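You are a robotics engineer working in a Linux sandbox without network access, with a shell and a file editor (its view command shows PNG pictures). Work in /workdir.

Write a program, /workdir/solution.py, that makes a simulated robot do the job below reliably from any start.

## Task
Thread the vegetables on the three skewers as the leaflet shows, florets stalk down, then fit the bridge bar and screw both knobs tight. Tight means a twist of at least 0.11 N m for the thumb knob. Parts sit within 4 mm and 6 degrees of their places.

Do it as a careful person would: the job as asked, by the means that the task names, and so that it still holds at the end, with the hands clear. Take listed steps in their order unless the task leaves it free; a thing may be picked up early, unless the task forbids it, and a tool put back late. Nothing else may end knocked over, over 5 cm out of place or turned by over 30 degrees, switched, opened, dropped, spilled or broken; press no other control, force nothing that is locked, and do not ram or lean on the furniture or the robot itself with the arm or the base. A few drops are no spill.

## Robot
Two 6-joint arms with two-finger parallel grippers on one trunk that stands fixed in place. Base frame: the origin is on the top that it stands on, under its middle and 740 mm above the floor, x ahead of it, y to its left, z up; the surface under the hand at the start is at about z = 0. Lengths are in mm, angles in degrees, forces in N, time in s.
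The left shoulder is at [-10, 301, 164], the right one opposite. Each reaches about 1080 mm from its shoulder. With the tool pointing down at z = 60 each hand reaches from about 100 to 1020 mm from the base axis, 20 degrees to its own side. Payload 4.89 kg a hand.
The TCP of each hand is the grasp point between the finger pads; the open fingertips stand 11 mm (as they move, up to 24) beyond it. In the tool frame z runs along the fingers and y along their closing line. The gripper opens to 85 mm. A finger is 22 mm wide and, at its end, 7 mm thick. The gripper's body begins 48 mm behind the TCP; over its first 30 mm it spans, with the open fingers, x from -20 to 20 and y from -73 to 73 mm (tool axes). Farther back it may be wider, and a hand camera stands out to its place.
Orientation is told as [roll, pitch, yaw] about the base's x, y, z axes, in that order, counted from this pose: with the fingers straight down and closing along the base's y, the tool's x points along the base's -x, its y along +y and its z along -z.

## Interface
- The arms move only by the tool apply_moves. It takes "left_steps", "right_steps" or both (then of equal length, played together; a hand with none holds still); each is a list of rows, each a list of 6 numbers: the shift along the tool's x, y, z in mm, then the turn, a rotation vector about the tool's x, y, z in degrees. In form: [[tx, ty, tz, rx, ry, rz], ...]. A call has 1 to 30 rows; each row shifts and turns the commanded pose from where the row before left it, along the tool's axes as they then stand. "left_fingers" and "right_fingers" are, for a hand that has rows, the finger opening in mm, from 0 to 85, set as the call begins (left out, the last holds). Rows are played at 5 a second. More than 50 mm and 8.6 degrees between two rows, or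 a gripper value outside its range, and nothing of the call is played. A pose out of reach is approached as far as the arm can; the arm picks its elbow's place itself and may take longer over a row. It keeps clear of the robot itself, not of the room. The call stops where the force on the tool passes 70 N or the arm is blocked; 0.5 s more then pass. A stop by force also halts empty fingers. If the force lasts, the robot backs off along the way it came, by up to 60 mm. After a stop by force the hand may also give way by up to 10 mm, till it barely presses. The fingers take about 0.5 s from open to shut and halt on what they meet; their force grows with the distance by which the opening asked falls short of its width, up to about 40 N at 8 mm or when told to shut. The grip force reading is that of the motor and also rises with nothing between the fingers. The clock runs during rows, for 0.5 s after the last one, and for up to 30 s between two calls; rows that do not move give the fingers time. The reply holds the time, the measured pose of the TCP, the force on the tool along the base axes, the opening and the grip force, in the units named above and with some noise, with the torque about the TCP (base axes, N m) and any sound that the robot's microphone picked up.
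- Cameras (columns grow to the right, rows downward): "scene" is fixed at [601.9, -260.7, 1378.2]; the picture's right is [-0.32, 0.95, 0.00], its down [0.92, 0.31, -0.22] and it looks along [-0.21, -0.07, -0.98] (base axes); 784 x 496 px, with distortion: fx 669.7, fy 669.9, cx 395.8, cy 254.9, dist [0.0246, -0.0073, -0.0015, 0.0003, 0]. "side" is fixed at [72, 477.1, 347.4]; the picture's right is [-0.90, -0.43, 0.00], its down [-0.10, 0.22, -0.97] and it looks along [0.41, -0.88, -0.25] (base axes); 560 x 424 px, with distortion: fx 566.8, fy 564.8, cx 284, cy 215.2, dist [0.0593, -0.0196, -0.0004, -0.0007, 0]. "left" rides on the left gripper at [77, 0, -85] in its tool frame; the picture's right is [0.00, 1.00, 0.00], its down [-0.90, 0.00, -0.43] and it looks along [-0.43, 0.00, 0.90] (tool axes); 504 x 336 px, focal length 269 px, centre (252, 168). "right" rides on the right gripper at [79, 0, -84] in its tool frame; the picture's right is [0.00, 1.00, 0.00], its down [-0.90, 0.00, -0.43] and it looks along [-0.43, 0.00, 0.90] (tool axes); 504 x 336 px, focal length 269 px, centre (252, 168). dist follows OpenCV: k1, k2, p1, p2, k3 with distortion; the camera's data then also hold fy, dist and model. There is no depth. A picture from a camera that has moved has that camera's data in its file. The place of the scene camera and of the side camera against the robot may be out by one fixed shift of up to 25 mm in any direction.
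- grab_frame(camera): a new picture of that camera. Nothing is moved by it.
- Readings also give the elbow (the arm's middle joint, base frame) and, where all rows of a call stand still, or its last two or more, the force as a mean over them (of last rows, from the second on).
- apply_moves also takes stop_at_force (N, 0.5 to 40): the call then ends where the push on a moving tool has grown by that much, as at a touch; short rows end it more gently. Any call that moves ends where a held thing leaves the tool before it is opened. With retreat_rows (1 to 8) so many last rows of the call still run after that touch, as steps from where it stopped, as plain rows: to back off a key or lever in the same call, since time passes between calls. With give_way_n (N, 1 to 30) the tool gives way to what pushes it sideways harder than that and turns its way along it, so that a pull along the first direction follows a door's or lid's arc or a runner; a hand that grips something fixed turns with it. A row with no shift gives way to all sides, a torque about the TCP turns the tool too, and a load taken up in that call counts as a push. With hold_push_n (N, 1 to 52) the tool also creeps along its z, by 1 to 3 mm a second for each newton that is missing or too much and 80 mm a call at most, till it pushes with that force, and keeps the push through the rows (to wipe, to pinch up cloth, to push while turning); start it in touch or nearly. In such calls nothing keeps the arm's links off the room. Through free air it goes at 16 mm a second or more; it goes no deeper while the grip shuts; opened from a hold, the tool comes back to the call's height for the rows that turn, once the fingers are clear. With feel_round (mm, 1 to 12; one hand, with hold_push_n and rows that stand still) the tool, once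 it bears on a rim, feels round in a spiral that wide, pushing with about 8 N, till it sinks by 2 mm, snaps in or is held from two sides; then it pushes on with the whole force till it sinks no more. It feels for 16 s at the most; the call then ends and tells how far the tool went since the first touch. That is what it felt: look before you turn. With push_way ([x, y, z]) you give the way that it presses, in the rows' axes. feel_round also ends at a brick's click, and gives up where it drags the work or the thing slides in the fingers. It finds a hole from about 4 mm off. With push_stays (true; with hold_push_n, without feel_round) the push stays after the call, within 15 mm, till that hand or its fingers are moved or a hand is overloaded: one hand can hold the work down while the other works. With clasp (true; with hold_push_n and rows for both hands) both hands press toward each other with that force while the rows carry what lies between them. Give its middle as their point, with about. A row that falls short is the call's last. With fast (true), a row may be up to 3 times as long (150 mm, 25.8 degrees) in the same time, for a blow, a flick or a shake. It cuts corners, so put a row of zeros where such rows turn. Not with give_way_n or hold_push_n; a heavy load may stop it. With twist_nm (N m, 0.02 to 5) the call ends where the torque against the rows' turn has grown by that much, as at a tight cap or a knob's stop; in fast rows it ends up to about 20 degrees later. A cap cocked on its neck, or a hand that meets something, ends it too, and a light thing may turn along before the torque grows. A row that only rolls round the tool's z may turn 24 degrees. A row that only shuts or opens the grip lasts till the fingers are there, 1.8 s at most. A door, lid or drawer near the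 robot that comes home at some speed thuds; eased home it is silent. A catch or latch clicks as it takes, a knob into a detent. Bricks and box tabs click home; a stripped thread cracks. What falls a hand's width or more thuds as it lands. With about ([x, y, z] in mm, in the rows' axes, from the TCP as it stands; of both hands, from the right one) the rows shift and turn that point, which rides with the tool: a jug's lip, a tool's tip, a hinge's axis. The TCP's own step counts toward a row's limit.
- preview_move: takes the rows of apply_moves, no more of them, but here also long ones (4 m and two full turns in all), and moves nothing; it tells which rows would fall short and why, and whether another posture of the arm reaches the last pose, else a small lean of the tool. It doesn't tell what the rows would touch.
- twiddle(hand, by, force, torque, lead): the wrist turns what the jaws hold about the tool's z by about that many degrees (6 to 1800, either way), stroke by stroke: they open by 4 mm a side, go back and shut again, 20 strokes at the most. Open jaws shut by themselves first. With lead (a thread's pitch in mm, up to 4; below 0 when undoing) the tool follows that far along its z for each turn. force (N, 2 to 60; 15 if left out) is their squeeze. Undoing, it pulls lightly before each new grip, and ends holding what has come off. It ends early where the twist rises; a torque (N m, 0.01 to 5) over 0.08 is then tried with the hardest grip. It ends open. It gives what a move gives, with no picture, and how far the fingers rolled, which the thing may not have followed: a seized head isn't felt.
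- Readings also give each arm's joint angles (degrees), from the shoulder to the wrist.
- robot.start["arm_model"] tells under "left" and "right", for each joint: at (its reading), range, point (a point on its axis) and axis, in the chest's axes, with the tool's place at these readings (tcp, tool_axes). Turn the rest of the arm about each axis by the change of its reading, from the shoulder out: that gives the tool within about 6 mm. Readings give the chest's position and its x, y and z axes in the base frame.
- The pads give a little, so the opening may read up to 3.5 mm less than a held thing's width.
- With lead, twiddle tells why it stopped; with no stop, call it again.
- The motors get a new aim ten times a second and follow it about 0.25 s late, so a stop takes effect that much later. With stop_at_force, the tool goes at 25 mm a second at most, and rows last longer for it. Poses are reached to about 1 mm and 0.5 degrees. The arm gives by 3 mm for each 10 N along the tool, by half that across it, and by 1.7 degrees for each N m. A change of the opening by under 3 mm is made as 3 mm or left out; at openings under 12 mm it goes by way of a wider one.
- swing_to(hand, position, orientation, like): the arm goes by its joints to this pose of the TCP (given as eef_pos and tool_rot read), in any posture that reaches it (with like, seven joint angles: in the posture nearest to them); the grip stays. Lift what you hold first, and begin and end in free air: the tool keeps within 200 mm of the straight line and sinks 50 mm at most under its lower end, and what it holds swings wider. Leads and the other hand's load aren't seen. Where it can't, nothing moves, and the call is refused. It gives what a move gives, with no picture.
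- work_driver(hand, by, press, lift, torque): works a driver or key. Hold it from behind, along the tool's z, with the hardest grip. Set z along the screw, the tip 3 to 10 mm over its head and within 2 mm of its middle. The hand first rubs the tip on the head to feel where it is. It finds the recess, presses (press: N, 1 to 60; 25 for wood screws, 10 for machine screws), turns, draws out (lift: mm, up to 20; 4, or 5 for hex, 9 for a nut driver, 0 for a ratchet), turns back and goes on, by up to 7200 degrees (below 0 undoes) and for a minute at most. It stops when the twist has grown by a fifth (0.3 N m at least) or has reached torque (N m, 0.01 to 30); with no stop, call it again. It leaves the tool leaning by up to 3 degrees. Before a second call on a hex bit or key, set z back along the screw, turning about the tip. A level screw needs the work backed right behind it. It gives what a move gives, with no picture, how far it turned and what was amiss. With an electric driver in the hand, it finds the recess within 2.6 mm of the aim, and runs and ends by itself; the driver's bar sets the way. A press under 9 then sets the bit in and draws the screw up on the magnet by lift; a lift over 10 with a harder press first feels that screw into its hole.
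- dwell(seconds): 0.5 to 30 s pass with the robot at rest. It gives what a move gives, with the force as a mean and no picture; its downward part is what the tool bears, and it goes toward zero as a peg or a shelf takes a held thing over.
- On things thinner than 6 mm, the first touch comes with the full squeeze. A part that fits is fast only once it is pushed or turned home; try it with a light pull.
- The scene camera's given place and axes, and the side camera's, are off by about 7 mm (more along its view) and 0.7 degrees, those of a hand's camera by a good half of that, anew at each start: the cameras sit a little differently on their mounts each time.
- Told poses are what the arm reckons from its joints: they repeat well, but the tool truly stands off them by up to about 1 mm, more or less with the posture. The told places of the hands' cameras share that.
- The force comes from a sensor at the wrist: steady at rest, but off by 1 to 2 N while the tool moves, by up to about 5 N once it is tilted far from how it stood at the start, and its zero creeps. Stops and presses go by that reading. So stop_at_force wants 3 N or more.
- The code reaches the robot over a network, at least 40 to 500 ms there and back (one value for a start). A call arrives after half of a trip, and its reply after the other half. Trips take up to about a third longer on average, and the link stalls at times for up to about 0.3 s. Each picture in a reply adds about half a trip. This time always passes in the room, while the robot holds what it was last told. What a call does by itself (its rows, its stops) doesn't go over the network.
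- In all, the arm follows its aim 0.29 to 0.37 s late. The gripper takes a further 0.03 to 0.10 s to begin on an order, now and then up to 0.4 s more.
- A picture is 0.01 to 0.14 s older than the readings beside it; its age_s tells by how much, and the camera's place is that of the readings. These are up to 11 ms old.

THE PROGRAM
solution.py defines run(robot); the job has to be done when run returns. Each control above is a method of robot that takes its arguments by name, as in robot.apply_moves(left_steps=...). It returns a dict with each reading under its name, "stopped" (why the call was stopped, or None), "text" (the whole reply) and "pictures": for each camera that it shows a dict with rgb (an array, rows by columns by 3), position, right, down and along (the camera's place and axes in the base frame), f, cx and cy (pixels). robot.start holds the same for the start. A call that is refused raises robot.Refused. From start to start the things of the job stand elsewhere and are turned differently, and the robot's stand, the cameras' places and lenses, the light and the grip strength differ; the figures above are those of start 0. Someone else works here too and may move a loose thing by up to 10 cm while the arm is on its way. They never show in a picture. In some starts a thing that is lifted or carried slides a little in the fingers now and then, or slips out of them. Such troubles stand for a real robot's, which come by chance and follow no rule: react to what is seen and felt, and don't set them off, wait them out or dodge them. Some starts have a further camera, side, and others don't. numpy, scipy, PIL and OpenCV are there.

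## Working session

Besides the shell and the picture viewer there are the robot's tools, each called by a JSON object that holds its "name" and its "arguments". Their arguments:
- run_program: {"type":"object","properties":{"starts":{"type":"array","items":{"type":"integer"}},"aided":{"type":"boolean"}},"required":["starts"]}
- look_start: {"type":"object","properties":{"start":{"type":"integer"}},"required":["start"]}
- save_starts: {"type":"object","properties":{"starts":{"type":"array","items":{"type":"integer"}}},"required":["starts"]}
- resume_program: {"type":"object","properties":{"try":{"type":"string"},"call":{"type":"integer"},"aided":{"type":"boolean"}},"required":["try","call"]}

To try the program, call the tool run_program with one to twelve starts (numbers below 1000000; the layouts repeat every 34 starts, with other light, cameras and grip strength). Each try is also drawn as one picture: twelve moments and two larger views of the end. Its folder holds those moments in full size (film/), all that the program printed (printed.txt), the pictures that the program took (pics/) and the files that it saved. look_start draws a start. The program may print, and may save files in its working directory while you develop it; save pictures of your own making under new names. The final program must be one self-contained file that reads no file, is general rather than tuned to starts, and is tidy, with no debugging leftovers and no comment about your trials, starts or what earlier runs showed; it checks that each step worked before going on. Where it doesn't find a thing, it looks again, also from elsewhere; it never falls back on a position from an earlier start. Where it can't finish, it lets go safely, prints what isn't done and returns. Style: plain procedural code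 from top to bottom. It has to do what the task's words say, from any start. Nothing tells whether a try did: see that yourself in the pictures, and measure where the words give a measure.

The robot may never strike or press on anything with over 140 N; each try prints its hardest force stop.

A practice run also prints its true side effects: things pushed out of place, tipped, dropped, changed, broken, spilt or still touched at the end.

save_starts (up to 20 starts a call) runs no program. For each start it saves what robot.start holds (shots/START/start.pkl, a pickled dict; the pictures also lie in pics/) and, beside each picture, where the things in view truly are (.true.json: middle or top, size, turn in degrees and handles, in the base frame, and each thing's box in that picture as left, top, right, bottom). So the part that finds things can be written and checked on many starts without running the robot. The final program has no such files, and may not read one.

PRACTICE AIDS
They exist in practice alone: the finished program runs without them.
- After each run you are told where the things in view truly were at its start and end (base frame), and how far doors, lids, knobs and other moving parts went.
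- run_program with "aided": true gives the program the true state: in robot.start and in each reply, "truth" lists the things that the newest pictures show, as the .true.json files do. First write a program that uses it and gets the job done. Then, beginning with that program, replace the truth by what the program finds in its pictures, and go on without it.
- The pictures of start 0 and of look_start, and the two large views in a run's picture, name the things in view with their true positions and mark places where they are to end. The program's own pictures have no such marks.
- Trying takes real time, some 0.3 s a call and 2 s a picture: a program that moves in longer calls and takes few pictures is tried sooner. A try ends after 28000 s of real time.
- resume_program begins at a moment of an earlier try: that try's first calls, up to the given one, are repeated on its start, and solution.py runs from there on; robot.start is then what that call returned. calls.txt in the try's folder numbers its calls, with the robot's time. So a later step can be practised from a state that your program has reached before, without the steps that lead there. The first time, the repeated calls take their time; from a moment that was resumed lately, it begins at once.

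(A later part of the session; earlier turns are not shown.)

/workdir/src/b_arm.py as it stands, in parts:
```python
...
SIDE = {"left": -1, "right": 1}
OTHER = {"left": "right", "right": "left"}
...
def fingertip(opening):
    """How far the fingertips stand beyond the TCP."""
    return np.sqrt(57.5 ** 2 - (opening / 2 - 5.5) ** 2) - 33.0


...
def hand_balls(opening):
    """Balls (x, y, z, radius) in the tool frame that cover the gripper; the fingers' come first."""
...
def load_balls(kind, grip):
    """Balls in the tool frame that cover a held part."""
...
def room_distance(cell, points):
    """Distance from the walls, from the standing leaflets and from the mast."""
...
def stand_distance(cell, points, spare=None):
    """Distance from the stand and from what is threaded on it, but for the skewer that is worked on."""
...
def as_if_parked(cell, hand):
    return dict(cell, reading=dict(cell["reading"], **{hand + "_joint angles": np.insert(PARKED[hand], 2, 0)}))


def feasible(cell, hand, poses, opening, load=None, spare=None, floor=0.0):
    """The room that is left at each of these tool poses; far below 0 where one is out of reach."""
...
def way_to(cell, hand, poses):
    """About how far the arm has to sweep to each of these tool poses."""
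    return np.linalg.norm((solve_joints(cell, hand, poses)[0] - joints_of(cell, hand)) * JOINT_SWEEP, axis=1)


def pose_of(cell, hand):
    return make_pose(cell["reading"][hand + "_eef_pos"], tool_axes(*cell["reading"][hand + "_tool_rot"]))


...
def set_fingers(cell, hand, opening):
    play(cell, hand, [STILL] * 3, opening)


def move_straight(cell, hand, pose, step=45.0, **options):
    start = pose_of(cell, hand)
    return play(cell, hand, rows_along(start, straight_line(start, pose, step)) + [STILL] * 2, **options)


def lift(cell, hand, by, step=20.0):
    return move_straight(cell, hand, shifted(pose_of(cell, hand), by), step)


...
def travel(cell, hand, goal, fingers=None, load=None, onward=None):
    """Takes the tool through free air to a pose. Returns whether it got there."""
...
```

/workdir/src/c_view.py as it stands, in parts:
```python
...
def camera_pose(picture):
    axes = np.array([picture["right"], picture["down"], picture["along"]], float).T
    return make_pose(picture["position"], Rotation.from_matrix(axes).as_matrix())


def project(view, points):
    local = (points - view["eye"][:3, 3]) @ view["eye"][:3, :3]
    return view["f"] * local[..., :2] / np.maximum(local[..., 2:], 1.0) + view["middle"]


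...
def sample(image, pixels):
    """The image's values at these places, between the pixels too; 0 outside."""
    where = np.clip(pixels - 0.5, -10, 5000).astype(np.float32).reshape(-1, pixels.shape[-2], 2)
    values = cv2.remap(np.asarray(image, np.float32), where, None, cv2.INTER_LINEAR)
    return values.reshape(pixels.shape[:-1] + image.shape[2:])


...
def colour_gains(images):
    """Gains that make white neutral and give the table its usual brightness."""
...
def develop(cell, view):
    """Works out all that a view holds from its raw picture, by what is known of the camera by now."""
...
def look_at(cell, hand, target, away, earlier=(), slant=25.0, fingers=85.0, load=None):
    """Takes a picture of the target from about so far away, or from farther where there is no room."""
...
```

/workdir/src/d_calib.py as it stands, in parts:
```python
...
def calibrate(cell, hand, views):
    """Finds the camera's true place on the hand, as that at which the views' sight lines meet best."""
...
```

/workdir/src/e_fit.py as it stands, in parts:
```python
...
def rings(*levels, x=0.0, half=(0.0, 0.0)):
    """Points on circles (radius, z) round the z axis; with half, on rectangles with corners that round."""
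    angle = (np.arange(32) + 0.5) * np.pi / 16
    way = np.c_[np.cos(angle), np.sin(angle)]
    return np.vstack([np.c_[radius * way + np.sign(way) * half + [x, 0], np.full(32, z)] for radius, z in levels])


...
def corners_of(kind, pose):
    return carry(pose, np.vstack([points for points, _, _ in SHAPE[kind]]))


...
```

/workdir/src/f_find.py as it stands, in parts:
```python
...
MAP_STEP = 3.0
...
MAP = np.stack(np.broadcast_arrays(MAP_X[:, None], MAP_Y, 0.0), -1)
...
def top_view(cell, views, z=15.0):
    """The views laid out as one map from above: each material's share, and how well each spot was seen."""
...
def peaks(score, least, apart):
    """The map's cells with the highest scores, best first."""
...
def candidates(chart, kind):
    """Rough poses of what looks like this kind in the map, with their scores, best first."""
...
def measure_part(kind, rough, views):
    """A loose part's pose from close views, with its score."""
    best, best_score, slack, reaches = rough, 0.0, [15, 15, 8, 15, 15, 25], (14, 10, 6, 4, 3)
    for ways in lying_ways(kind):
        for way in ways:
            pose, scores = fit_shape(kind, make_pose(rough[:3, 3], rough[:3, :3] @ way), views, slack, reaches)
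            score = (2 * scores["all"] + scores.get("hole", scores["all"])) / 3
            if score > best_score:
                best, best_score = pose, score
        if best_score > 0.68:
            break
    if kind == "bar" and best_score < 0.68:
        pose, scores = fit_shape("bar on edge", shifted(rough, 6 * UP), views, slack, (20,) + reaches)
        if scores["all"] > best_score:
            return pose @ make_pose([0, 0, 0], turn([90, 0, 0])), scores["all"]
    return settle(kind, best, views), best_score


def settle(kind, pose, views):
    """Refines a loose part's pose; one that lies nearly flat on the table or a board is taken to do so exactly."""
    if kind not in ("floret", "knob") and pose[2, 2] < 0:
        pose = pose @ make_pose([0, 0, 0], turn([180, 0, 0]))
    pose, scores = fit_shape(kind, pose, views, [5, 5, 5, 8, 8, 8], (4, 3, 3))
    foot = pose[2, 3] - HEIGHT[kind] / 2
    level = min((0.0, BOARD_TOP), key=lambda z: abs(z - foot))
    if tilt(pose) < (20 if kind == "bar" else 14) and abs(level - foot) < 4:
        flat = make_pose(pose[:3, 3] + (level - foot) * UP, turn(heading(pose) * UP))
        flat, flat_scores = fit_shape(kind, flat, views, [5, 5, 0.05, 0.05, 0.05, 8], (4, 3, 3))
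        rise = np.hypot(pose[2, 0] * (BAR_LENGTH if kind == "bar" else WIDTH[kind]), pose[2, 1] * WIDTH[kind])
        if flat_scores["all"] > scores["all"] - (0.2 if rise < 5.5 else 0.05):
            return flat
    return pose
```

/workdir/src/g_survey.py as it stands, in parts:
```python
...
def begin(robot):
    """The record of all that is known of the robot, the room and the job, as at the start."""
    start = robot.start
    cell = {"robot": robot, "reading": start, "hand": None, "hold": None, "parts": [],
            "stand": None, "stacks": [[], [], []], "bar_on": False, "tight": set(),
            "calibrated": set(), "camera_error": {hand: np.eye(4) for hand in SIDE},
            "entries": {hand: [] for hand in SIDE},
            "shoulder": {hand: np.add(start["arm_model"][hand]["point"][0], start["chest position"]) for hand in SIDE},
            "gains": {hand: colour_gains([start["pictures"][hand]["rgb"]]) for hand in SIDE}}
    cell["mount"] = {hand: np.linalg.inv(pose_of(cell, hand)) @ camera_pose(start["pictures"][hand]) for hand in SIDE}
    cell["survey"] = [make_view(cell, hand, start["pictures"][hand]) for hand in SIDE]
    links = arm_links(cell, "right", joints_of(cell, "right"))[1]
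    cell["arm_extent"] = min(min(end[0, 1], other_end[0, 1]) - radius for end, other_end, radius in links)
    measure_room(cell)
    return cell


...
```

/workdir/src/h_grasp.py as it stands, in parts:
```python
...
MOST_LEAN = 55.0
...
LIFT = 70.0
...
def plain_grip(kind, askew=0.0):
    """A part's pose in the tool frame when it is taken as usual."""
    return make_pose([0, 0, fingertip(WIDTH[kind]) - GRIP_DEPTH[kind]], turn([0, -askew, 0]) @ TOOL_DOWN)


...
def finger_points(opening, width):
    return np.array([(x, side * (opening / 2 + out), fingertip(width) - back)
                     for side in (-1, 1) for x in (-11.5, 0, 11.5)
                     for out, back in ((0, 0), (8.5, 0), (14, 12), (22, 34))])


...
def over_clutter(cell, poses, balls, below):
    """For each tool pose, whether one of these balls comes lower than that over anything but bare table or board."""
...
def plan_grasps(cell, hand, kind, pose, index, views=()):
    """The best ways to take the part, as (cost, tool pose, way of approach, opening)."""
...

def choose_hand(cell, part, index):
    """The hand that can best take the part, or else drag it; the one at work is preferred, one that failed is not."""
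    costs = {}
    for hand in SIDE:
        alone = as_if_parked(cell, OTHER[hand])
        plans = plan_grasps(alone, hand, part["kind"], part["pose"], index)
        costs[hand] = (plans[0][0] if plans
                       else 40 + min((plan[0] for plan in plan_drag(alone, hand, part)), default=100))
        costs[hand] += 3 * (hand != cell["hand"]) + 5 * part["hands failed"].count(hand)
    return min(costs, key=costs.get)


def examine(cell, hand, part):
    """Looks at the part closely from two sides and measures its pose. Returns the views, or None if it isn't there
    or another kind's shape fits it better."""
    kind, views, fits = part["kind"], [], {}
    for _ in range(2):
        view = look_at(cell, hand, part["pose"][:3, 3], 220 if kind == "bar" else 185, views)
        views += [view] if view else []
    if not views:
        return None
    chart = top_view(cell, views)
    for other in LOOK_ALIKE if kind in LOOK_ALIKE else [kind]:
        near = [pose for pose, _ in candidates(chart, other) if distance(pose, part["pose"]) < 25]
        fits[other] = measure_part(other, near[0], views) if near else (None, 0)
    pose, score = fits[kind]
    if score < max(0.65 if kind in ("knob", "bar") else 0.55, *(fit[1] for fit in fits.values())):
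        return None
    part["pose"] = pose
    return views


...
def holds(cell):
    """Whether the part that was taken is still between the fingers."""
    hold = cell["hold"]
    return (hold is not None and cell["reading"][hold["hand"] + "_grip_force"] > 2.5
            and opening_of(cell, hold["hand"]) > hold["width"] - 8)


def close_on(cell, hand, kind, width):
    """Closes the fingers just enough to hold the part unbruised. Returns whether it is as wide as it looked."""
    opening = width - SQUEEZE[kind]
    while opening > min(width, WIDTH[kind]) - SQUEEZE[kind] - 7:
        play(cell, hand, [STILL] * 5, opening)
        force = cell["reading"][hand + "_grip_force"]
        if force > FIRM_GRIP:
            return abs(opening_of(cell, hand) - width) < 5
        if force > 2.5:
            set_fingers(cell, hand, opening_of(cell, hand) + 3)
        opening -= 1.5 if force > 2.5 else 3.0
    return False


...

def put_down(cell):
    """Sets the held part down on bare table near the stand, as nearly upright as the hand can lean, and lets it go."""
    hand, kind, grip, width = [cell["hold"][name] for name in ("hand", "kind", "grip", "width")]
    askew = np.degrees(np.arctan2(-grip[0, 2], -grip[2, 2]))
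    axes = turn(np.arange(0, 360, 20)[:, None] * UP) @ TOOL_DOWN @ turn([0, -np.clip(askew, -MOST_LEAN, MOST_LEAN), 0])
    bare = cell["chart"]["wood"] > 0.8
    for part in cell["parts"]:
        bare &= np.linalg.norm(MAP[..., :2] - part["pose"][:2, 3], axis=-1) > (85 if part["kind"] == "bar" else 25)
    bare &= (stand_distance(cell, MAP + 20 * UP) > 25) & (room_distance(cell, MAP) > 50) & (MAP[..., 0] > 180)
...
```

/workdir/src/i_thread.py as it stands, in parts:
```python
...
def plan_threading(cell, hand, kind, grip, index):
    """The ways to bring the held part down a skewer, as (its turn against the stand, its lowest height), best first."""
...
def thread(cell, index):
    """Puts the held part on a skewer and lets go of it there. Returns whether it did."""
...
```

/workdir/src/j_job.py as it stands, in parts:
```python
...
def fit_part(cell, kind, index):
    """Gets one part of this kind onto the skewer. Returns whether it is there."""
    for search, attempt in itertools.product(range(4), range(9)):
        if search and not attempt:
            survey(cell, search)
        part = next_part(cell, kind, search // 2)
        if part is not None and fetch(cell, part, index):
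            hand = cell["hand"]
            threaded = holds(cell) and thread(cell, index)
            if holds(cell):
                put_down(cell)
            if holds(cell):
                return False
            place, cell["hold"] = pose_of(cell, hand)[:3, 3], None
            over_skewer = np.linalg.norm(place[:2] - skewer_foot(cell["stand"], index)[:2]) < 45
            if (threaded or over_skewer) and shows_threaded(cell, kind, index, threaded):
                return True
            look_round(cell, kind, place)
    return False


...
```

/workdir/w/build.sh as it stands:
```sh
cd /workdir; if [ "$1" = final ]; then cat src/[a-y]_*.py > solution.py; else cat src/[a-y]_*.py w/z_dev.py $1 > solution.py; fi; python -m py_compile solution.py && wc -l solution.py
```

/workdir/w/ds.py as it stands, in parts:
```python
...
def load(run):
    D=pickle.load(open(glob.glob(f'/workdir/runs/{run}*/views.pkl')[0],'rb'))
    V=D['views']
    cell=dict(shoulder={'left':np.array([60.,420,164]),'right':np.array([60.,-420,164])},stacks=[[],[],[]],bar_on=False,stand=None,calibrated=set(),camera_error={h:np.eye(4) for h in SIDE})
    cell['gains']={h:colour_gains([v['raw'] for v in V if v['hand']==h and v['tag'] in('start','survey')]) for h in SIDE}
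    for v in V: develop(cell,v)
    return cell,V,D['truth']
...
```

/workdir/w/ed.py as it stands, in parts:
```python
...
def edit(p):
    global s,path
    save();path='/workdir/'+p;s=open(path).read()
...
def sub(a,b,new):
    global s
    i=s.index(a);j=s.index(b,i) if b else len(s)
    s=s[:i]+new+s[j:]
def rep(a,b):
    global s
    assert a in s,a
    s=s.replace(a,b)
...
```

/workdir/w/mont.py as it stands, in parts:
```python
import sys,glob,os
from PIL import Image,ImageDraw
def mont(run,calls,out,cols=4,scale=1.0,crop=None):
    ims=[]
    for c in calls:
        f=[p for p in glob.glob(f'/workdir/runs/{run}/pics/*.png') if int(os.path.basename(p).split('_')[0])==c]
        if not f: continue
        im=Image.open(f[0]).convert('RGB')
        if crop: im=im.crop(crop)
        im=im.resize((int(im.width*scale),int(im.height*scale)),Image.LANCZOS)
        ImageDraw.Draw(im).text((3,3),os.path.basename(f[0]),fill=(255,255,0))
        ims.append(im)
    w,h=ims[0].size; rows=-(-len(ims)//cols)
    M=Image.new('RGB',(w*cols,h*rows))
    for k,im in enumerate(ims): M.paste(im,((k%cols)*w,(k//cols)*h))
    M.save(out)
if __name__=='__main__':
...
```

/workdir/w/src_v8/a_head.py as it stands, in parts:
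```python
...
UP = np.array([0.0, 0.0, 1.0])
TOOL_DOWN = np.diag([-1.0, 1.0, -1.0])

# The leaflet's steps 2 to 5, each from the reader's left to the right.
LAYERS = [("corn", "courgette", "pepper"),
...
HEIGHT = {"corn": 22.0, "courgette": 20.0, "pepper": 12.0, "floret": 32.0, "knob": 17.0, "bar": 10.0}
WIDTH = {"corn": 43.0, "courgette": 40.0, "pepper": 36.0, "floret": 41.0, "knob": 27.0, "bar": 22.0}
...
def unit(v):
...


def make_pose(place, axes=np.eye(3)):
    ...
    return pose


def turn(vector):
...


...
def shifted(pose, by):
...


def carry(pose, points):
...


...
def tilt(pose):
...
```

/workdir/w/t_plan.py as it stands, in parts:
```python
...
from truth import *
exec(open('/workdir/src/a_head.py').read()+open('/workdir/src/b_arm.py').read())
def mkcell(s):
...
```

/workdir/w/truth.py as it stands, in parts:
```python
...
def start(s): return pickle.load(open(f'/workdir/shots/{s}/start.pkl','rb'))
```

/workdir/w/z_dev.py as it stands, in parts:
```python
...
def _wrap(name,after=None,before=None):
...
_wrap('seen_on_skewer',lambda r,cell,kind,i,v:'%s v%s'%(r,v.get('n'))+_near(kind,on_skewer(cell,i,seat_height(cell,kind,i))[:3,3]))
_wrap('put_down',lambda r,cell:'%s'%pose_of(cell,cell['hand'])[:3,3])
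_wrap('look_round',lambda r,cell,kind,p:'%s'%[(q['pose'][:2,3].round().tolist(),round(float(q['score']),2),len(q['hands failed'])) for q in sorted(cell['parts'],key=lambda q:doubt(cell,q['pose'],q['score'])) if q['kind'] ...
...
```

```bash
cd /workdir; awk '/=== floret on 0/,/=== pepper on 1/' runs/042_start64/log.txt | cut -c1-190 | head -60; python3 w/mont.py 046_start234 470 640 8 0.385; grep -c drag runs/04[23]*/log.txt
```

```text
 845  809  === floret on 0
 858  819    measure_part floret [ 142.2 -498.9   16. ] tilt 0.0 yaw 22.6 score 0.79 v[107, 108] err [0.2 1.1 0. ] true tilt 0 yaw 112.0
 861  821    refused ['take'] right [ 145.4 -501.2   32.3]
 861  821    refused ['take'] right [ 152.8 -503.    38.5]
 861  822    refused ['take'] right [ 152.8 -503.    38.5]
 865  825     STOP ['drag'] [ 172.5 -513.3   91. ] w 0.0 18.7N F [1.6, -1.4, 1.6] 
 868  826     STOP ['drag'] [ 156.2 -498.4   80.5] w 0.0 18.4N F [0.3, -1.5, 3.8] 
 871  829     STOP ['drag'] [ 156.5 -498.8   50.8] w 0.0 18.8N F [0.3, -1.0, 3.6] stopped in row 13 (right hand): the force on the tool changed by as much as was asked; the commanded pose no
 877  834     STOP ['drag'] [ 230.4 -467.5   48. ] w 0.0 18.1N F [-0.3, -1.4, 3.4] 
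 879  835     STOP ['drag'] [ 230.1 -467.4   90.3] w 0.0 18.9N F [0.4, -1.3, 3.2] 
 879  835    drag right to [ 216.  -468.1   16. ]
 879  835   take right FAILED [ 216.  -468.1   16. ] tilt 0.0 yaw 22.6 w 0.0 18.9N F [0.4, -1.3, 3.2]
 885  840    measure_stand [0.75][ 377.1 -228.7   -0. ] tilt 0.0 yaw -92.8 err [ 5.1 -2.7  0. ] true tilt 0 yaw -89.0 v110
 885  841   look_round [([140.0, -501.0], 0.91, 0)]
 894  849    measure_part floret [ 140.3 -500.3   16. ] tilt 0.0 yaw -21.7 score 0.72 v[111, 112] err [0.3 0.7 1. ] true tilt 0 yaw 113.0
 915  865   take right ok [-6.7  0.  24.9] askew -42.0 w 37.7 9.8N F [2.5, -1.9, 1.0]
 920  871    slide_seen 2.8 of 44 v115 err [ 1.4 -2.9 -0.3] true tilt 71 yaw -163.0
 920  871    measure_stand [0.95][ 372.3 -225.7   -0. ] tilt 0.0 yaw -89.4 err [0.3 0.3 0. ] true tilt 0 yaw -89.0 v115
 928  881     STOP ['peck'] [ 372.1 -147.9  166.5] w 37.7 9.7N F [-1.2, 0.5, 3.0] stopped in row 3 (right hand): the force on the tool changed by as much as was asked; the commanded pose now
 929  884   enter False spin 180 aim [-0.4 -0.1] 
 934  889    slide_seen 3.5 of 44 v116 err [ 1.7  0.1 -2.7] true tilt 71 yaw -160.0
 934  889    measure_stand [0.96][ 372.3 -225.6   -0. ] tilt 0.0 yaw -89.4 err [0.3 0.4 0. ] true tilt 0 yaw -89.0 v116
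 985  963   enter False spin 180 aim [-0.4 -0.1] (0.3,0.3)0.2 (-2.0,-1.5)-0.3 (-2.6,1.5)1.2 (-1.1,2.7)1.5 (-2.3,2.0)1.6 (-2.8,4.1)2.7 (-3.1,3.7)2.5
 990  969    slide_seen 2.4 of 44 v117 err [ 1.7  0.3 -3.5] true tilt 70 yaw -159.0
 990  969    measure_stand [0.96][ 372.4 -225.8   -0. ] tilt 0.0 yaw -89.3 err [0.4 0.2 0. ] true tilt 0 yaw -89.0 v117
1075 1093   enter False spin 180 aim [-0.4 -0.1] (-0.1,0.3)-0.1 (-1.2,-2.1)-0.0 (-2.9,0.2)0.8 (-2.7,2.8)2.0 (-4.3,2.3)2.2 (-4.2,3.7)2.8 (-4.1,3.1)2.3 (-3.8,4.6)3.2 (-3.2,3.8)2.8 (-4.3,4.3)3.
1084 1102    STOP ['put_down'] [ 223.7 -115.1   42.2] w 37.4 9.6N F [-0.5, -0.2, 4.4] stopped in row 17 (right hand): the force on the tool changed by as much as was asked; the commanded pos
1087 1104   put_down [ 223.4 -115.5  112.3]
1095 1110    measure_stand [0.75, 0.75][ 372.4 -224.3   -0. ] tilt 0.0 yaw -89.5 err [0.4 1.7 0. ] true tilt 0 yaw -89.0 v119
1095 1110   look_round [([221.0, -117.0], 0.86, 0)]
1104 1118    measure_part floret [ 222.4 -115.4   16. ] tilt 0.0 yaw -1.5 score 0.69 v[120, 121] err [-0.6  0.6  1. ] true tilt 0 yaw -162.0
1127 1136   take right ok [ 0.2 -0.  15.1] askew 0.4 w 37.4 11.0N F [0.6, 0.0, 1.0]
1130 1141    slide_seen 0.6 of 48 v124 err [-0.1  0.3  1. ] true tilt 1 yaw 114.0
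1130 1141    measure_stand [0.96][ 371.8 -225.1   -0. ] tilt 0.0 yaw -89.3 err [-0.2  0.9  0. ] true tilt 0 yaw -89.0 v124
1155 1175    slide_seen 0.6 of 48 v125 err [ 0.4 -0.1  0.4] true tilt 0 yaw 114.0
1159 1180   enter True spin 0 aim [0.2 0.2] (0.2,-0.2)3.1 (0.4,0.7)1.7 (0.4,-1.3)6.9
1163 1185    seen_on_skewer True v126 err [0.  0.9 1. ] true tilt 0 yaw 114.0
1163 1185  === pepper on 1
runs/042_start40/log.txt:0
runs/042_start47/log.txt:0
runs/042_start49/log.txt:0
runs/042_start58/log.txt:0
runs/042_start59/log.txt:0
runs/042_start64/log.txt:24
runs/043_start42/log.txt:0
runs/043_start43/log.txt:0
runs/043_start45/log.txt:0
runs/043_start50/log.txt:0
runs/043_start52/log.txt:0
runs/043_start53/log.txt:0
```

View /tmp/m.png

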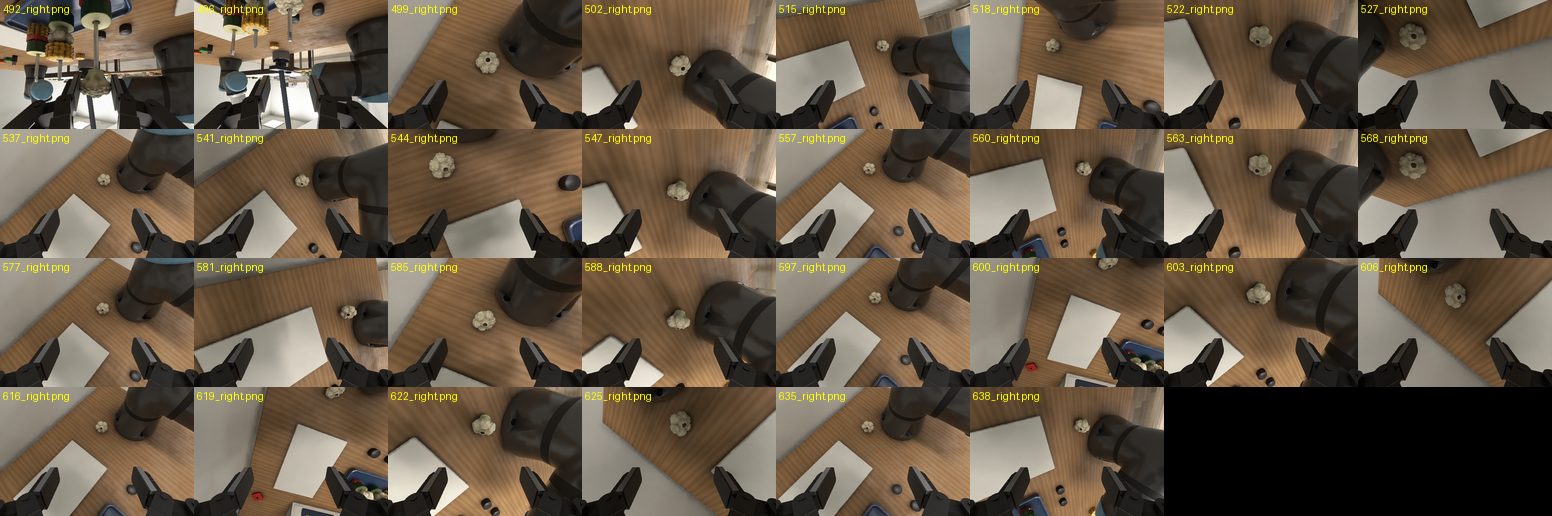

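```bash
cd /workdir; cp -r src w/src_v9; cat w/t_det.py | head -20; cat > w/t_hole.py <<'E'
from ds import *
import json
def ratio(view,pose,side):
    light=cv2.GaussianBlur(view["rgb"][...,1],(0,0),0.8)+4
    z=side*HEIGHT['knob']/2
    middle,rim=[sample(light,project(view,carry(pose,rings(*[(r,z) for r in radii])))) for radii in ((0.7,1.5,2.5),(7.5,))]
    return np.percentile(middle,15)/np.median(rim),np.median(rim)
def ld(run):
    D=pickle.load(open(f'/workdir/runs/{run}/views.pkl','rb'));cell=D['cell'];V=D['views']
    return cell,V
for f in sorted(glob.glob('/workdir/runs/0[34]*/views.pkl')):
    run=f.split('/')[3];cell,V=ld(run)
    ex=[v for v in V if v['tag'].endswith('examine') and v.get('job') and v['job'][0]=='knob']
    out=[]
    for a,b in zip(ex[::2],ex[1::2]):
        for v in(a,b): develop(cell,v)
        T=[t for t in a['all'] or [] if t['name'][:4]=='thum' and t['centre'][2]<40]
        for t in T:
            px=[project(v,np.array([t['centre']],float))[0] for v in(a,b)]
            if all(abs(p[0]-252)<130 and 60<p[1]<190 for p in px):
                pose,score=measure_part('knob',make_pose(t['centre']),[a,b])
                out.append('%.2f t%d:'%(score,tilt(pose))+','.join('%.2f(%d)'%ratio(v,pose,1) for v in(a,b)))
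    print(run,' '.join(out),flush=True)
E
cd w; python3 t_hole.py
```

```text
from ds import *
RUNS=['019_start2/','019_start32','019_start7','019_start24','019_start15','019_start22','016_start30','016_start13','014_start12']
def ld(r): return loadj(r.rstrip('/')+('/..' if 0 else '')) if not r.endswith('/') else loadj(r[:-1]+'/../'+r[:-1].replace('2','[2]')[:0]+r[:-1]) 
def ld(r):
    D=pickle.load(open('/workdir/runs/%s/views.pkl'%r.rstrip('/'),'rb'));cell=D['cell'];V=D['views']
    for n,v in enumerate(V): v['n']=n
    cell.update(stacks=[[],[],[]],bar_on=False)
    return cell,V,D
def survey_test(r):
    cell,V,D=ld(r);sv=[v for v in V[:24] if v['tag']=='survey']
    for v in sv: develop(cell,v)
    ch=cell['chart']=top_view(cell,sv)
    T={tuple(t['centre']):t for v in sv for t in v['all'] or []}
    out=[]
    for k in HEIGHT:
        tr=[np.array(c) for c,t in T.items() if KIND.get(t['name'][:4])==k];C=candidates(ch,k)
        good=[max([s for p,s in C if np.linalg.norm(p[:2,3]-c[:2])<15],default=0) for c in tr]
        bad=[(s,p) for p,s in C if all(np.linalg.norm(p[:2,3]-c[:2])>=15 for c in tr)]
        def what(p):
            t=min(T.values(),key=lambda t:np.linalg.norm(np.array(t['centre'][:2])-p[:2,3]))
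030_start0 0.86 t0:0.91(33),1.00(32) 0.90 t0:0.93(29),0.94(35) 0.83 t0:0.97(44),0.96(40)
030_start1 0.92 t0:0.98(39),1.17(44) 0.92 t0:0.92(34),0.90(32) 0.86 t0:0.89(61),1.07(53) 0.92 t0:0.88(53),0.97(26) 0.90 t0:1.09(53),0.90(59) 0.84 t0:1.11(55),0.94(32) 0.90 t0:0.90(56),1.07(51)
030_start10 0.91 t0:0.96(36),0.98(40) 0.91 t0:0.86(51),0.96(39) 0.91 t0:1.06(42),0.95(36) 0.91 t0:1.15(41),0.93(35) 0.92 t0:0.96(37),1.25(36) 0.91 t0:0.96(38),1.11(37)
030_start23 
037_start17 0.82 t0:0.95(37),1.00(40) 0.93 t0:0.99(45),0.91(36)
037_start20 
037_start22 0.88 t0:0.95(39),0.93(34) 0.86 t0:0.95(38),0.95(42)
037_start4 0.88 t0:0.97(39),1.08(51) 0.91 t0:0.96(48),0.95(40) 0.92 t0:0.98(39),0.97(41)
042_start40 
042_start47 0.93 t0:1.12(50),1.41(48) 0.90 t0:0.97(39),1.04(38) 0.92 t0:0.93(46),1.19(60)
042_start49 0.93 t0:0.93(39),0.91(32) 0.87 t0:1.23(40),1.09(42)
042_start58 0.92 t0:0.88(28),1.29(38) 0.90 t0:0.81(26),0.98(31) 0.85 t0:0.94(31),0.90(33)
042_start59 0.91 t0:1.01(35),0.98(35) 0.90 t0:0.99(37),1.09(45) 0.90 t0:0.98(38),1.07(59)
042_start64 0.92 t0:1.31(54),1.01(47) 0.92 t0:1.31(58),0.96(43) 0.84 t0:0.94(37),0.97(40)
043_start42 0.88 t0:0.95(33),1.07(46) 0.88 t0:0.95(35),1.01(36)
043_start43 0.85 t0:0.97(45),1.16(46) 0.85 t0:0.89(43),0.95(39)
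043_start45 0.93 t0:0.98(35),1.30(51) 0.91 t0:0.94(32),1.23(48)
043_start50 0.92 t0:0.97(43),0.97(31) 0.93 t0:0.99(39),1.16(58) 0.94 t0:0.90(35),0.88(37) 0.94 t0:0.93(35),0.99(39)
043_start52 0.91 t0:1.28(61),0.95(43) 0.90 t0:1.06(39),0.95(39)
043_start53 0.92 t0:0.99(35),0.98(48) 0.89 t0:0.95(36),0.98(37)
```

```bash
cd /workdir; cat src/d_calib.py | sed -n 1,63p | grep -n "def \|\"\"\"" ; cat > w/picrun.py <<'E'
from ds import *
import json
from PIL import Image
def picviews(run,start,hand,numbers,cell=None):
    out=[]
    for n in numbers:
        f=f'/workdir/runs/{run}/pics/{n:03d}_{hand}.png'
        if not os.path.exists(f): continue
        p=json.load(open(f[:-3]+'json'));p['rgb']=np.array(Image.open(f).convert('RGB'))
        out.append(dict(hand=hand,raw=p['rgb'],told=camera_pose(p),f=p['f'],middle=np.array([p['cx'],p['cy']]),opening=85.,tool=camera_pose(p)@np.linalg.inv(cell['mount'][hand]),arms=[],n=n))
        develop(cell,out[-1])
    return out
class R: pass
def cell_of(s):
    r=R();r.start=pickle.load(open(f'/workdir/shots/{s}/start.pkl','rb'));return begin(r)
E
cat > w/t_hole2.py <<'E'
from picrun import *
def ratio(view,pose,side):
    light=cv2.GaussianBlur(view["rgb"][...,1],(0,0),0.8)+4
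    z=side*HEIGHT['knob']/2
    middle,rim=[sample(light,project(view,carry(pose,rings(*[(r,z) for r in radii])))) for radii in ((0.7,1.5,2.5),(7.5,))]
    return np.percentile(middle,15)/np.median(rim),np.median(rim)
cell=cell_of(204);run='047_start204'
for h in SIDE:
    V=picviews(run,204,h,range(1,130),cell);print(h,[v['n'] for v in V])
    cell['gains'][h]=colour_gains([v['raw'] for v in V]);print(calibrate(cell,h,V[:14]),cell['camera_error'][h][:3,3])
pickle.dump(cell,open('/tmp/c204.pkl','wb'))
for h,ns in (('left',(677,680)),('left',(704,707)),('left',(697,700)),('left',(704,712)),('right',(733,736)),('right',(870,873)),('right',(1008,1011)),('right',(1148,1151)),('right',(1172,1175))):
    V=picviews(run,204,h,ns,cell);ch=top_view(cell,V)
    for rough,sc in candidates(ch,'knob')[:2]:
        pose,score=measure_part('knob',rough,V)
        s=[]
        for v in V:
            c=unit(v['eye'][:3,3]-pose[:3,3])@pose[:3,2];s.append('cos %.2f ratio %.2f(%d)'%((c,)+ratio(v,pose,np.sign(c))))
        print(ns,pose[:3,3].round(1),'cand %.2f fit %.2f tilt %d'%(sc,score,tilt(pose)),s)
E
cd w; python3 t_hole2.py
```

```text
3:def features(view):
4:    """The view's plain spots: their pixels and their looks."""
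13:def meeting(eye, way, other_eye, other_way):
14:    """For pairs of sight lines: by how much they miss each other (radians), and where they come closest."""
23:def shared_points(view, other):
24:    """The pixels at which two views show the same spots."""
35:def calibrate(cell, hand, views):
36:    """Finds the camera's true place on the hand, as that at which the views' sight lines meet best."""
48:    def misses(error):
left [6, 10, 13, 17, 20, 24]
True [4.47 3.68 9.63]
right [30, 33, 37, 40, 43, 47, 51, 54, 58, 61, 64, 68, 72, 76, 80, 85, 90, 102, 107, 111, 114, 119, 124, 128]
True [0.39 1.39 5.73]
(677, 680) [ 244.4 -380.6   11.2] cand 1.00 fit 0.89 tilt 4 ['cos 0.93 ratio 0.97(32)', 'cos 0.87 ratio 0.95(31)']
(677, 680) [ 361.6 -384.2   23. ] cand 0.43 fit 0.26 tilt 43 ['cos 0.37 ratio nan(0)', 'cos -0.09 ratio 1.01(49)']
(704, 707) [ 229.6 -401.2   14.5] cand 0.88 fit 0.88 tilt 93 ['cos 0.29 ratio 0.58(37)', 'cos 0.03 ratio 0.90(37)']
(697, 700) [ 230.4 -401.4   14.5] cand 0.95 fit 0.73 tilt 19 ['cos 0.99 ratio 1.36(36)', 'cos 0.70 ratio 1.02(59)']
(697, 700) [ 495.6 -343.1   15.9] cand 0.45 fit 0.40 tilt 32 ['cos 0.07 ratio 1.15(40)', 'cos 0.40 ratio nan(0)']
(704, 712) [ 230.3 -399.9   17.4] cand 0.86 fit 0.81 tilt 93 ['cos 0.28 ratio 0.65(38)', 'cos -0.15 ratio 0.88(41)']
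(704, 712) [ 333.5 -410.7    9.3] cand 0.67 fit 0.28 tilt 54 ['cos 0.44 ratio nan(0)', 'cos 0.19 ratio nan(0)']
(733, 736) [ 339.5 -108.1    8.5] cand 0.99 fit 0.87 tilt 0 ['cos 0.90 ratio 0.12(44)', 'cos 0.91 ratio 0.09(53)']
(733, 736) [276.8  -5.2   5.1] cand 0.59 fit 0.34 tilt 99 ['cos -0.05 ratio 0.82(58)', 'cos 0.41 ratio 0.81(34)']
(870, 873) [337.2 -92.1   8.5] cand 1.00 fit 0.88 tilt 0 ['cos 0.90 ratio 0.11(53)', 'cos 0.91 ratio 0.14(42)']
(870, 873) [374.5  31.7  28.7] cand 0.53 fit 0.70 tilt 57 ['cos 0.82 ratio nan(0)', 'cos 0.83 ratio 1.22(76)']
(1008, 1011) [335.  -91.9   8.5] cand 0.99 fit 0.90 tilt 0 ['cos 0.91 ratio 0.07(63)', 'cos 0.90 ratio 0.09(50)']
(1008, 1011) [271.8   1.6   1.7] cand 0.71 fit 0.57 tilt 83 ['cos 0.64 ratio 1.04(36)', 'cos 0.13 ratio 0.98(43)']
(1148, 1151) [336.5 -92.8   8.5] cand 0.98 fit 0.90 tilt 0 ['cos 0.90 ratio 0.06(68)', 'cos 0.90 ratio 0.10(50)']
(1148, 1151) [274.1   0.6   5.4] cand 0.73 fit 0.56 tilt 84 ['cos 0.63 ratio 1.04(37)', 'cos 0.11 ratio 0.99(43)']
(1172, 1175) [278.    0.1   9.1] cand 0.80 fit 0.55 tilt 93 ['cos -0.12 ratio 0.99(36)', 'cos 0.40 ratio 0.94(31)']
(1172, 1175) [ 364.5 -103.4    8.5] cand 0.78 fit 0.84 tilt 0 ['cos 0.89 ratio 0.11(52)', 'cos 0.90 ratio 0.05(92)']/workdir/w/t_hole2.py:6: RuntimeWarning: invalid value encountered in scalar divide
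  return np.percentile(middle,15)/np.median(rim),np.median(rim)
```

```bash
cd /workdir/w; cat > e1.py <<'E'
from ed import *
edit('src/a_head.py')
rep('TOOL_DOWN = np.diag([-1.0, 1.0, -1.0])\n','TOOL_DOWN = np.diag([-1.0, 1.0, -1.0])\nTURNED_OVER = np.diag([1.0, -1.0, -1.0, 1.0])\n')
edit('src/f_find.py')
rep('pose = pose @ make_pose([0, 0, 0], turn([180, 0, 0]))','pose = pose @ TURNED_OVER')
rep('        if best_score > 0.68:\n','        if best_score > (0.8 if kind == "knob" else 0.68):\n')
rep('def settle(kind, pose, views):','''def facing(pose, view):
    """How squarely the view meets a part's top; below 0 where it meets the underside."""
    return unit(view["eye"][:3, 3] - pose[:3, 3]) @ pose[:3, 2]


def shows_hole(pose, view):
    """Whether the face that a knob turns to the view has a dark middle."""
    z = np.sign(facing(pose, view)) * HEIGHT["knob"] / 2
    middle, rim = [sample(view["tone"][..., 1], project(view, carry(pose, rings((radius, z))))) for radius in (1.5, 7.5)]
    return np.percentile(middle, 25) < 0.75 * np.median(rim)


def settle(kind, pose, views):''')
edit('src/g_survey.py')
rep('"hold": None, "parts": [],','"hold": None, "set down by": [], "parts": [],')
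edit('src/h_grasp.py')
rep('def choose_hand(cell, part, index):\n    """The hand that can best take the part, or else drag it; the one at work is preferred, one that failed is not."""',
'''def hand_cost(cell, hand):
    """The hand at work is preferred, unless it has had to set the part down again and again."""
    return 3 * (hand != cell["hand"]) + cell["set down by"].count(hand)


def choose_hand(cell, part, index):
    """The hand that can best take the part, or else drag it."""''')
rep('costs[hand] += 3 * (hand != cell["hand"]) + 5 *','costs[hand] += hand_cost(cell, hand) + 5 *')
rep('def examine(cell, hand, part):','''def way_up(cell, hand, pose, views):
    """A knob's pose with its hole the true way round. Its outline doesn't tell that, so looks at one of its faces."""
    for _ in range(3):
        if all(abs(facing(pose, view)) < 0.45 for view in views):
            view = look_at(cell, hand, pose[:3, 3], 185, views, slant=45)
            views = views + [view] if view else views
    view = max(views, key=lambda view: abs(facing(pose, view)))
    return pose @ TURNED_OVER if shows_hole(pose, view) == (facing(pose, view) > 0) else pose


def examine(cell, hand, part):''')
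rep('    part["pose"] = pose\n    return views','    part["pose"] = way_up(cell, hand, pose, views) if kind == "knob" else pose\n    return views')
rep('def close_on(cell, hand, kind, width):','''def wants_new_grip(cell):
    """Whether the part hangs on the very fingertips, where a skewer could push it off, and a new grip may mend that."""
    hold = cell["hold"]
    return hold["kind"] != "bar" and hold["grip"][2, 3] > fingertip(hold["width"]) - 1 and len(cell["set down by"]) < 3


def close_on(cell, hand, kind, width):''')
sub('def put_down(cell):',None,'''def resting_places(cell, kind, index):
    """Bare spots near the stand, best first: where a hand that can thread the part can take it up again."""
    bare = cell["chart"]["wood"] > 0.8
    for part in cell["parts"]:
        bare &= np.linalg.norm(MAP[..., :2] - part["pose"][:2, 3], axis=-1) > (85 if part["kind"] == "bar" else 25)
    bare &= (stand_distance(cell, MAP + 20 * UP) > 25) & (room_distance(cell, MAP) > 50) & (MAP[..., 0] > 180)
    room = np.minimum(ndimage.distance_transform_edt(bare) * MAP_STEP, 95 if kind == "bar" else 50)
    score = room - 0.08 * np.linalg.norm(MAP - cell["stand"][:3, 3], axis=-1) + 100 * (room > 30)
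    places = np.reshape([MAP[spot] for spot in peaks(score, 60, 40)[:25]], (-1, 3))
    alone = {hand: as_if_parked(cell, OTHER[hand]) for hand in SIDE}
    taker = min(SIDE, key=lambda hand: hand_cost(cell, hand)
                + 8 * (not plan_threading(alone[hand], hand, kind, plain_grip(kind), index)))
    uprights = make_pose(places[:, None] + 15 * UP, turn(np.arange(0, 360, 30)[:, None] * UP) @ TOOL_DOWN)
    cramped = np.sum(feasible(alone[taker], taker, uprights, WIDTH[kind] + 12, floor=-15.0) > 5, axis=1) < 5
    return places[np.argsort(cramped, kind="stable")]


def put_down(cell, index):
    """Sets the held part down on the table, as nearly upright as the hand can lean, and lets it go."""
    hand, kind, grip, width = [cell["hold"][name] for name in ("hand", "kind", "grip", "width")]
    askew = np.degrees(np.arctan2(-grip[0, 2], -grip[2, 2]))
    axes = turn(np.arange(0, 360, 20)[:, None] * UP) @ TOOL_DOWN @ turn([0, -np.clip(askew, -MOST_LEAN, MOST_LEAN), 0])
    load, opening = load_balls(kind, grip), width + 12
    cell["set down by"].append(hand)
    for place in resting_places(cell, kind, index):
        tools = make_pose(place - axes @ grip[:3, 3], axes)
        lowest = np.minimum(corners_of(kind, tools @ grip)[..., 2].min(1),
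                            carry(tools, finger_points(opening, width))[..., 2].min(1) - 1)
        tools = shifted(tools, -lowest[:, None] * UP)
        left = np.minimum(feasible(cell, hand, tools, opening, floor=-15.0),
                          feasible(cell, hand, shifted(tools, LIFT * UP), opening, load))
        left -= 50 * over_clutter(cell, tools, np.vstack([hand_balls(opening), load]), 30)
        for tool in [tools[k] for k in np.argsort(way_to(cell, hand, tools)) if left[k] > 3][:2]:
            if holds(cell) and travel(cell, hand, shifted(tool, LIFT * UP), load=load, onward=tool[None]):
                for force in (4, 6):
                    if holds(cell) and pose_of(cell, hand)[2, 3] > tool[2, 3] + 5:
                        move_straight(cell, hand, shifted(tool, -1.5 * UP), 5, stop_at_force=force)
                set_fingers(cell, hand, opening)
                lift(cell, hand, LIFT * UP)
                return


''')
edit('src/j_job.py')
rep('''is there."""
    for search, attempt''','''is there."""
    cell["set down by"] = []
    for search, attempt''')
rep('threaded = holds(cell) and thread(cell, index)','threaded = holds(cell) and not wants_new_grip(cell) and thread(cell, index)')
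rep('put_down(cell)','put_down(cell, index)')
edit('w/z_dev.py')
rep("_wrap('put_down',lambda r,cell:","_wrap('way_up',lambda r,cell,h,p,v:'tilt %.0f -> %.0f'%(tilt(p),tilt(r)));_wrap('shows_hole',lambda r,p,v:'%s facing %.2f v%s'%(r,facing(p,v),v.get('n')));_wrap('wants_new_grip',lambda r,cell:'True' if r else '')\n_wrap('put_down',lambda r,cell,i:")
E
python3 e1.py; cd ..; awk 'length>120{print FILENAME": "FNR}' src/*.py; tail -c 200 src/h_grasp.py | cat -A | tail -4; tail -c 100 w/src_v9/h_grasp.py | cat -A | tail -4
cat > w/t_hole3.py <<'E'
from picrun import *
cell=pickle.load(open('/tmp/c204.pkl','rb'));run='047_start204'
def val(pose,view):
    z = np.sign(facing(pose, view)) * HEIGHT["knob"] / 2
    middle, rim = [sample(view["tone"][..., 1], project(view, carry(pose, rings((radius, z))))) for radius in (1.5, 7.5)]
    return np.percentile(middle, 25)/np.median(rim)
for h,ns in (('left',(677,680)),('left',(704,707)),('left',(704,700)),('left',(707,697)),('right',(733,736)),('right',(870,873)),('right',(1008,1011)),('right',(1148,1151))):
    V=picviews(run,204,h,ns,cell);ch=top_view(cell,V)
    pose,score=measure_part('knob',candidates(ch,'knob')[0][0],V)
    print(ns,'%.2f tilt %d'%(score,tilt(pose)),[('%.2f %.2f'%(facing(pose,v),val(pose,v))) for v in V])
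vals=[];tl=[]
for f in sorted(glob.glob('/workdir/runs/0[34]*/views.pkl')):
    D=pickle.load(open(f,'rb'));cell,V=D['cell'],D['views']
    ex=[v for v in V if v['tag'].endswith('examine') and v.get('job') and v['job'][0]=='knob']
    for a,b in zip(ex[::2],ex[1::2]):
        for v in(a,b): develop(cell,v)
        for t in [t for t in a['all'] or [] if t['name'][:4]=='thum' and t['centre'][2]<40]:
            px=[project(v,np.array([t['centre']],float))[0] for v in(a,b)]
            if all(abs(p[0]-252)<130 and 60<p[1]<190 for p in px):
                pose,score=measure_part('knob',make_pose(t['centre']),[a,b]);vals+=[val(pose,v) for v in(a,b)];tl.append(tilt(pose))
print(len(vals),np.sort(vals)[:6],max(tl))
E
cd w; python3 t_hole3.py
```

```text
src/f_find.py: 202
                lift(cell, hand, LIFT * UP)$
                return$
$
$
                lift(cell, hand, LIFT * UP)$
                return$
$
$
(677, 680) 0.89 tilt 4 ['0.93 0.98', '0.87 0.98']
(704, 707) 0.88 tilt 93 ['0.29 0.76', '0.03 0.94']
(704, 700) 0.89 tilt 92 ['0.30 0.72', '0.44 0.58']
(707, 697) 0.87 tilt 85 ['-0.00 0.92', '0.34 0.93']
(733, 736) 0.87 tilt 0 ['0.90 0.20', '0.91 0.12']
(870, 873) 0.88 tilt 0 ['0.90 0.19', '0.91 0.23']
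(1008, 1011) 0.90 tilt 0 ['0.91 0.06', '0.90 0.11']
(1148, 1151) 0.90 tilt 0 ['0.90 0.07', '0.90 0.12']
102 [0.91 0.92 0.93 0.93 0.94 0.94] 0.0006429255696173252
```

```bash
cd /workdir/w; cat > e1.py <<'E'
from ed import *
edit('src/f_find.py')
rep('''    middle, rim = [sample(view["tone"][..., 1], project(view, carry(pose, rings((radius, z))))) for radius in (1.5, 7.5)]
''','''    middle, rim = sample(view["tone"][..., 1], project(view, carry(pose, rings((1.5, z), (7.5, z))))).reshape(2, -1)
''')
E
python3 e1.py; python3 t_hole3.py | tail -3
cat > t_rest.py <<'E'
from picrun import *
from t_plan2 import mkcell
import t_plan2
for f in sorted(glob.glob('/workdir/runs/0[34]*/views.pkl')):
    D=pickle.load(open(f,'rb'));cell,V=D['cell'],D['views']
    sv=[v for v in V[:24] if v['tag']=='survey']
    if not sv: continue
    for v in sv: develop(cell,v)
    st=cell['stacks'];cell.update(stacks=[[],[],[]],bar_on=False);cell['chart']=top_view(cell,sv)
    cell.update(stacks=st,bar_on=True,parts=[]);cell['set down by']=[];out=[]
    for index in (0,2):
        fits=[h for h in SIDE if plan_threading(as_if_parked(cell,OTHER[h]),h,'knob',plain_grip('knob'),index)]
        for hand in SIDE:
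            c=as_if_parked(dict(cell,hand=hand),OTHER[hand]);P=resting_places(c,'knob',index)
            part=dict(kind='knob',pose=make_pose(P[0]+8.5*UP),**{'hands failed':[]})
            h2=choose_hand(c,part,index);pl=plan_grasps(as_if_parked(c,OTHER[h2]),h2,'knob',part['pose'],index)
            out.append('%d%s:%s>%s%s %.0f'%(index,''.join(x[0] for x in fits),hand[0],P[0][:2].astype(int).tolist(),h2[0],pl[0][0] if pl else 99))
    print(f.split('/')[3],cell['stand'][:2,3].astype(int),' '.join(out),flush=True)
E
python3 t_rest.py
```

```text
(1008, 1011) 0.90 tilt 0 ['0.91 0.06', '0.90 0.11']
(1148, 1151) 0.90 tilt 0 ['0.90 0.07', '0.90 0.12']
102 [0.91 0.92 0.93 0.93 0.94 0.94] 0.0006429255696173252
030_start0 [ 351 -414] 0lr:l>[245, -384]l 0 0lr:r>[353, -84]r 0 2r:l>[353, -84]r 0 2r:r>[353, -84]r 0
030_start1 [ 361 -168] 0lr:l>[236, -57]l 0 0lr:r>[236, -57]r 0 2lr:l>[236, -57]l 0 2lr:r>[236, -57]r 0
030_start10 [ 384 -548] 0r:l>[542, -804]r 0 0r:r>[542, -804]r 0 2r:l>[542, -804]r 0 2r:r>[542, -804]r 0
030_start23 [ 360 -145] 0lr:l>[230, -294]l 0 0lr:r>[224, -198]l 0 2lr:l>[230, -294]l 0 2lr:r>[224, -198]l 0
037_start17 [ 360 -138] 0lr:l>[239, -48]l 0 0lr:r>[239, -48]r 0 2lr:l>[239, -48]l 0 2lr:r>[239, -48]r 0
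037_start20 [ 369 -526] 0r:l>[509, -258]r 0 0r:r>[509, -258]r 0 2r:l>[509, -258]r 0 2r:r>[509, -258]r 0
037_start22 [ 372 -148] 0lr:l>[248, -231]l 0 0lr:r>[248, -231]r 2 2lr:l>[248, -231]l 0 2lr:r>[248, -231]r 2
037_start4 [ 365 -137] 0lr:l>[248, -114]l 0 0lr:r>[248, -114]r 0 2lr:l>[248, -114]l 0 2lr:r>[248, -114]r 0
042_start40 [ 383 -124] 0lr:l>[263, -150]l 0 0lr:r>[263, -150]r 0 2lr:l>[263, -150]l 0 2lr:r>[263, -150]r 0
042_start47 [ 364 -531] 0r:l>[224, -729]r 0 0r:r>[224, -729]r 0 2r:l>[224, -729]r 0 2r:r>[224, -729]r 0
042_start49 [ 327 -117] 0lr:l>[443, -36]l 0 0lr:r>[443, -36]r 0 2lr:l>[443, -36]l 0 2lr:r>[443, -36]r 0
042_start58 [ 363 -138] 0lr:l>[227, -264]l 0 0lr:r>[254, -153]r 1 2lr:l>[227, -264]l 0 2lr:r>[254, -153]r 1
042_start59 [ 324 -142] 0lr:l>[224, -258]l 0 0lr:r>[224, 15]r 0 2lr:l>[224, -258]l 0 2lr:r>[224, 15]r 0
042_start64 [ 367 -223] 0lr:l>[227, -351]l 0 0lr:r>[224, -117]r 0 2lr:l>[227, -351]l 0 2lr:r>[224, -117]r 0
043_start42 [ 365 -139] 0lr:l>[242, -153]l 0 0lr:r>[242, -153]r 0 2lr:l>[242, -153]l 0 2lr:r>[242, -153]r 0
043_start43 [ 387 -152] 0lr:l>[230, -171]l 0 0lr:r>[230, -171]l 0 2lr:l>[230, -171]l 0 2lr:r>[230, -171]l 0
043_start45 [ 337 -127] 0lr:l>[224, -60]l 0 0lr:r>[224, -60]r 0 2lr:l>[224, -60]l 0 2lr:r>[224, -60]r 0
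043_start50 [ 340 -160] 0lr:l>[233, -252]l 0 0lr:r>[218, -90]r 0 2lr:l>[233, -252]l 0 2lr:r>[218, -90]r 0
043_start52 [ 364 -239] 0lr:l>[224, -345]l 0 0lr:r>[260, -234]r 0 2lr:l>[224, -345]l 0 2lr:r>[260, -234]r 0
043_start53 [ 323 -114] 0lr:l>[431, -36]l 0 0lr:r>[431, -36]r 0 2lr:l>[431, -36]l 0 2lr:r>[431, -36]r 0
```

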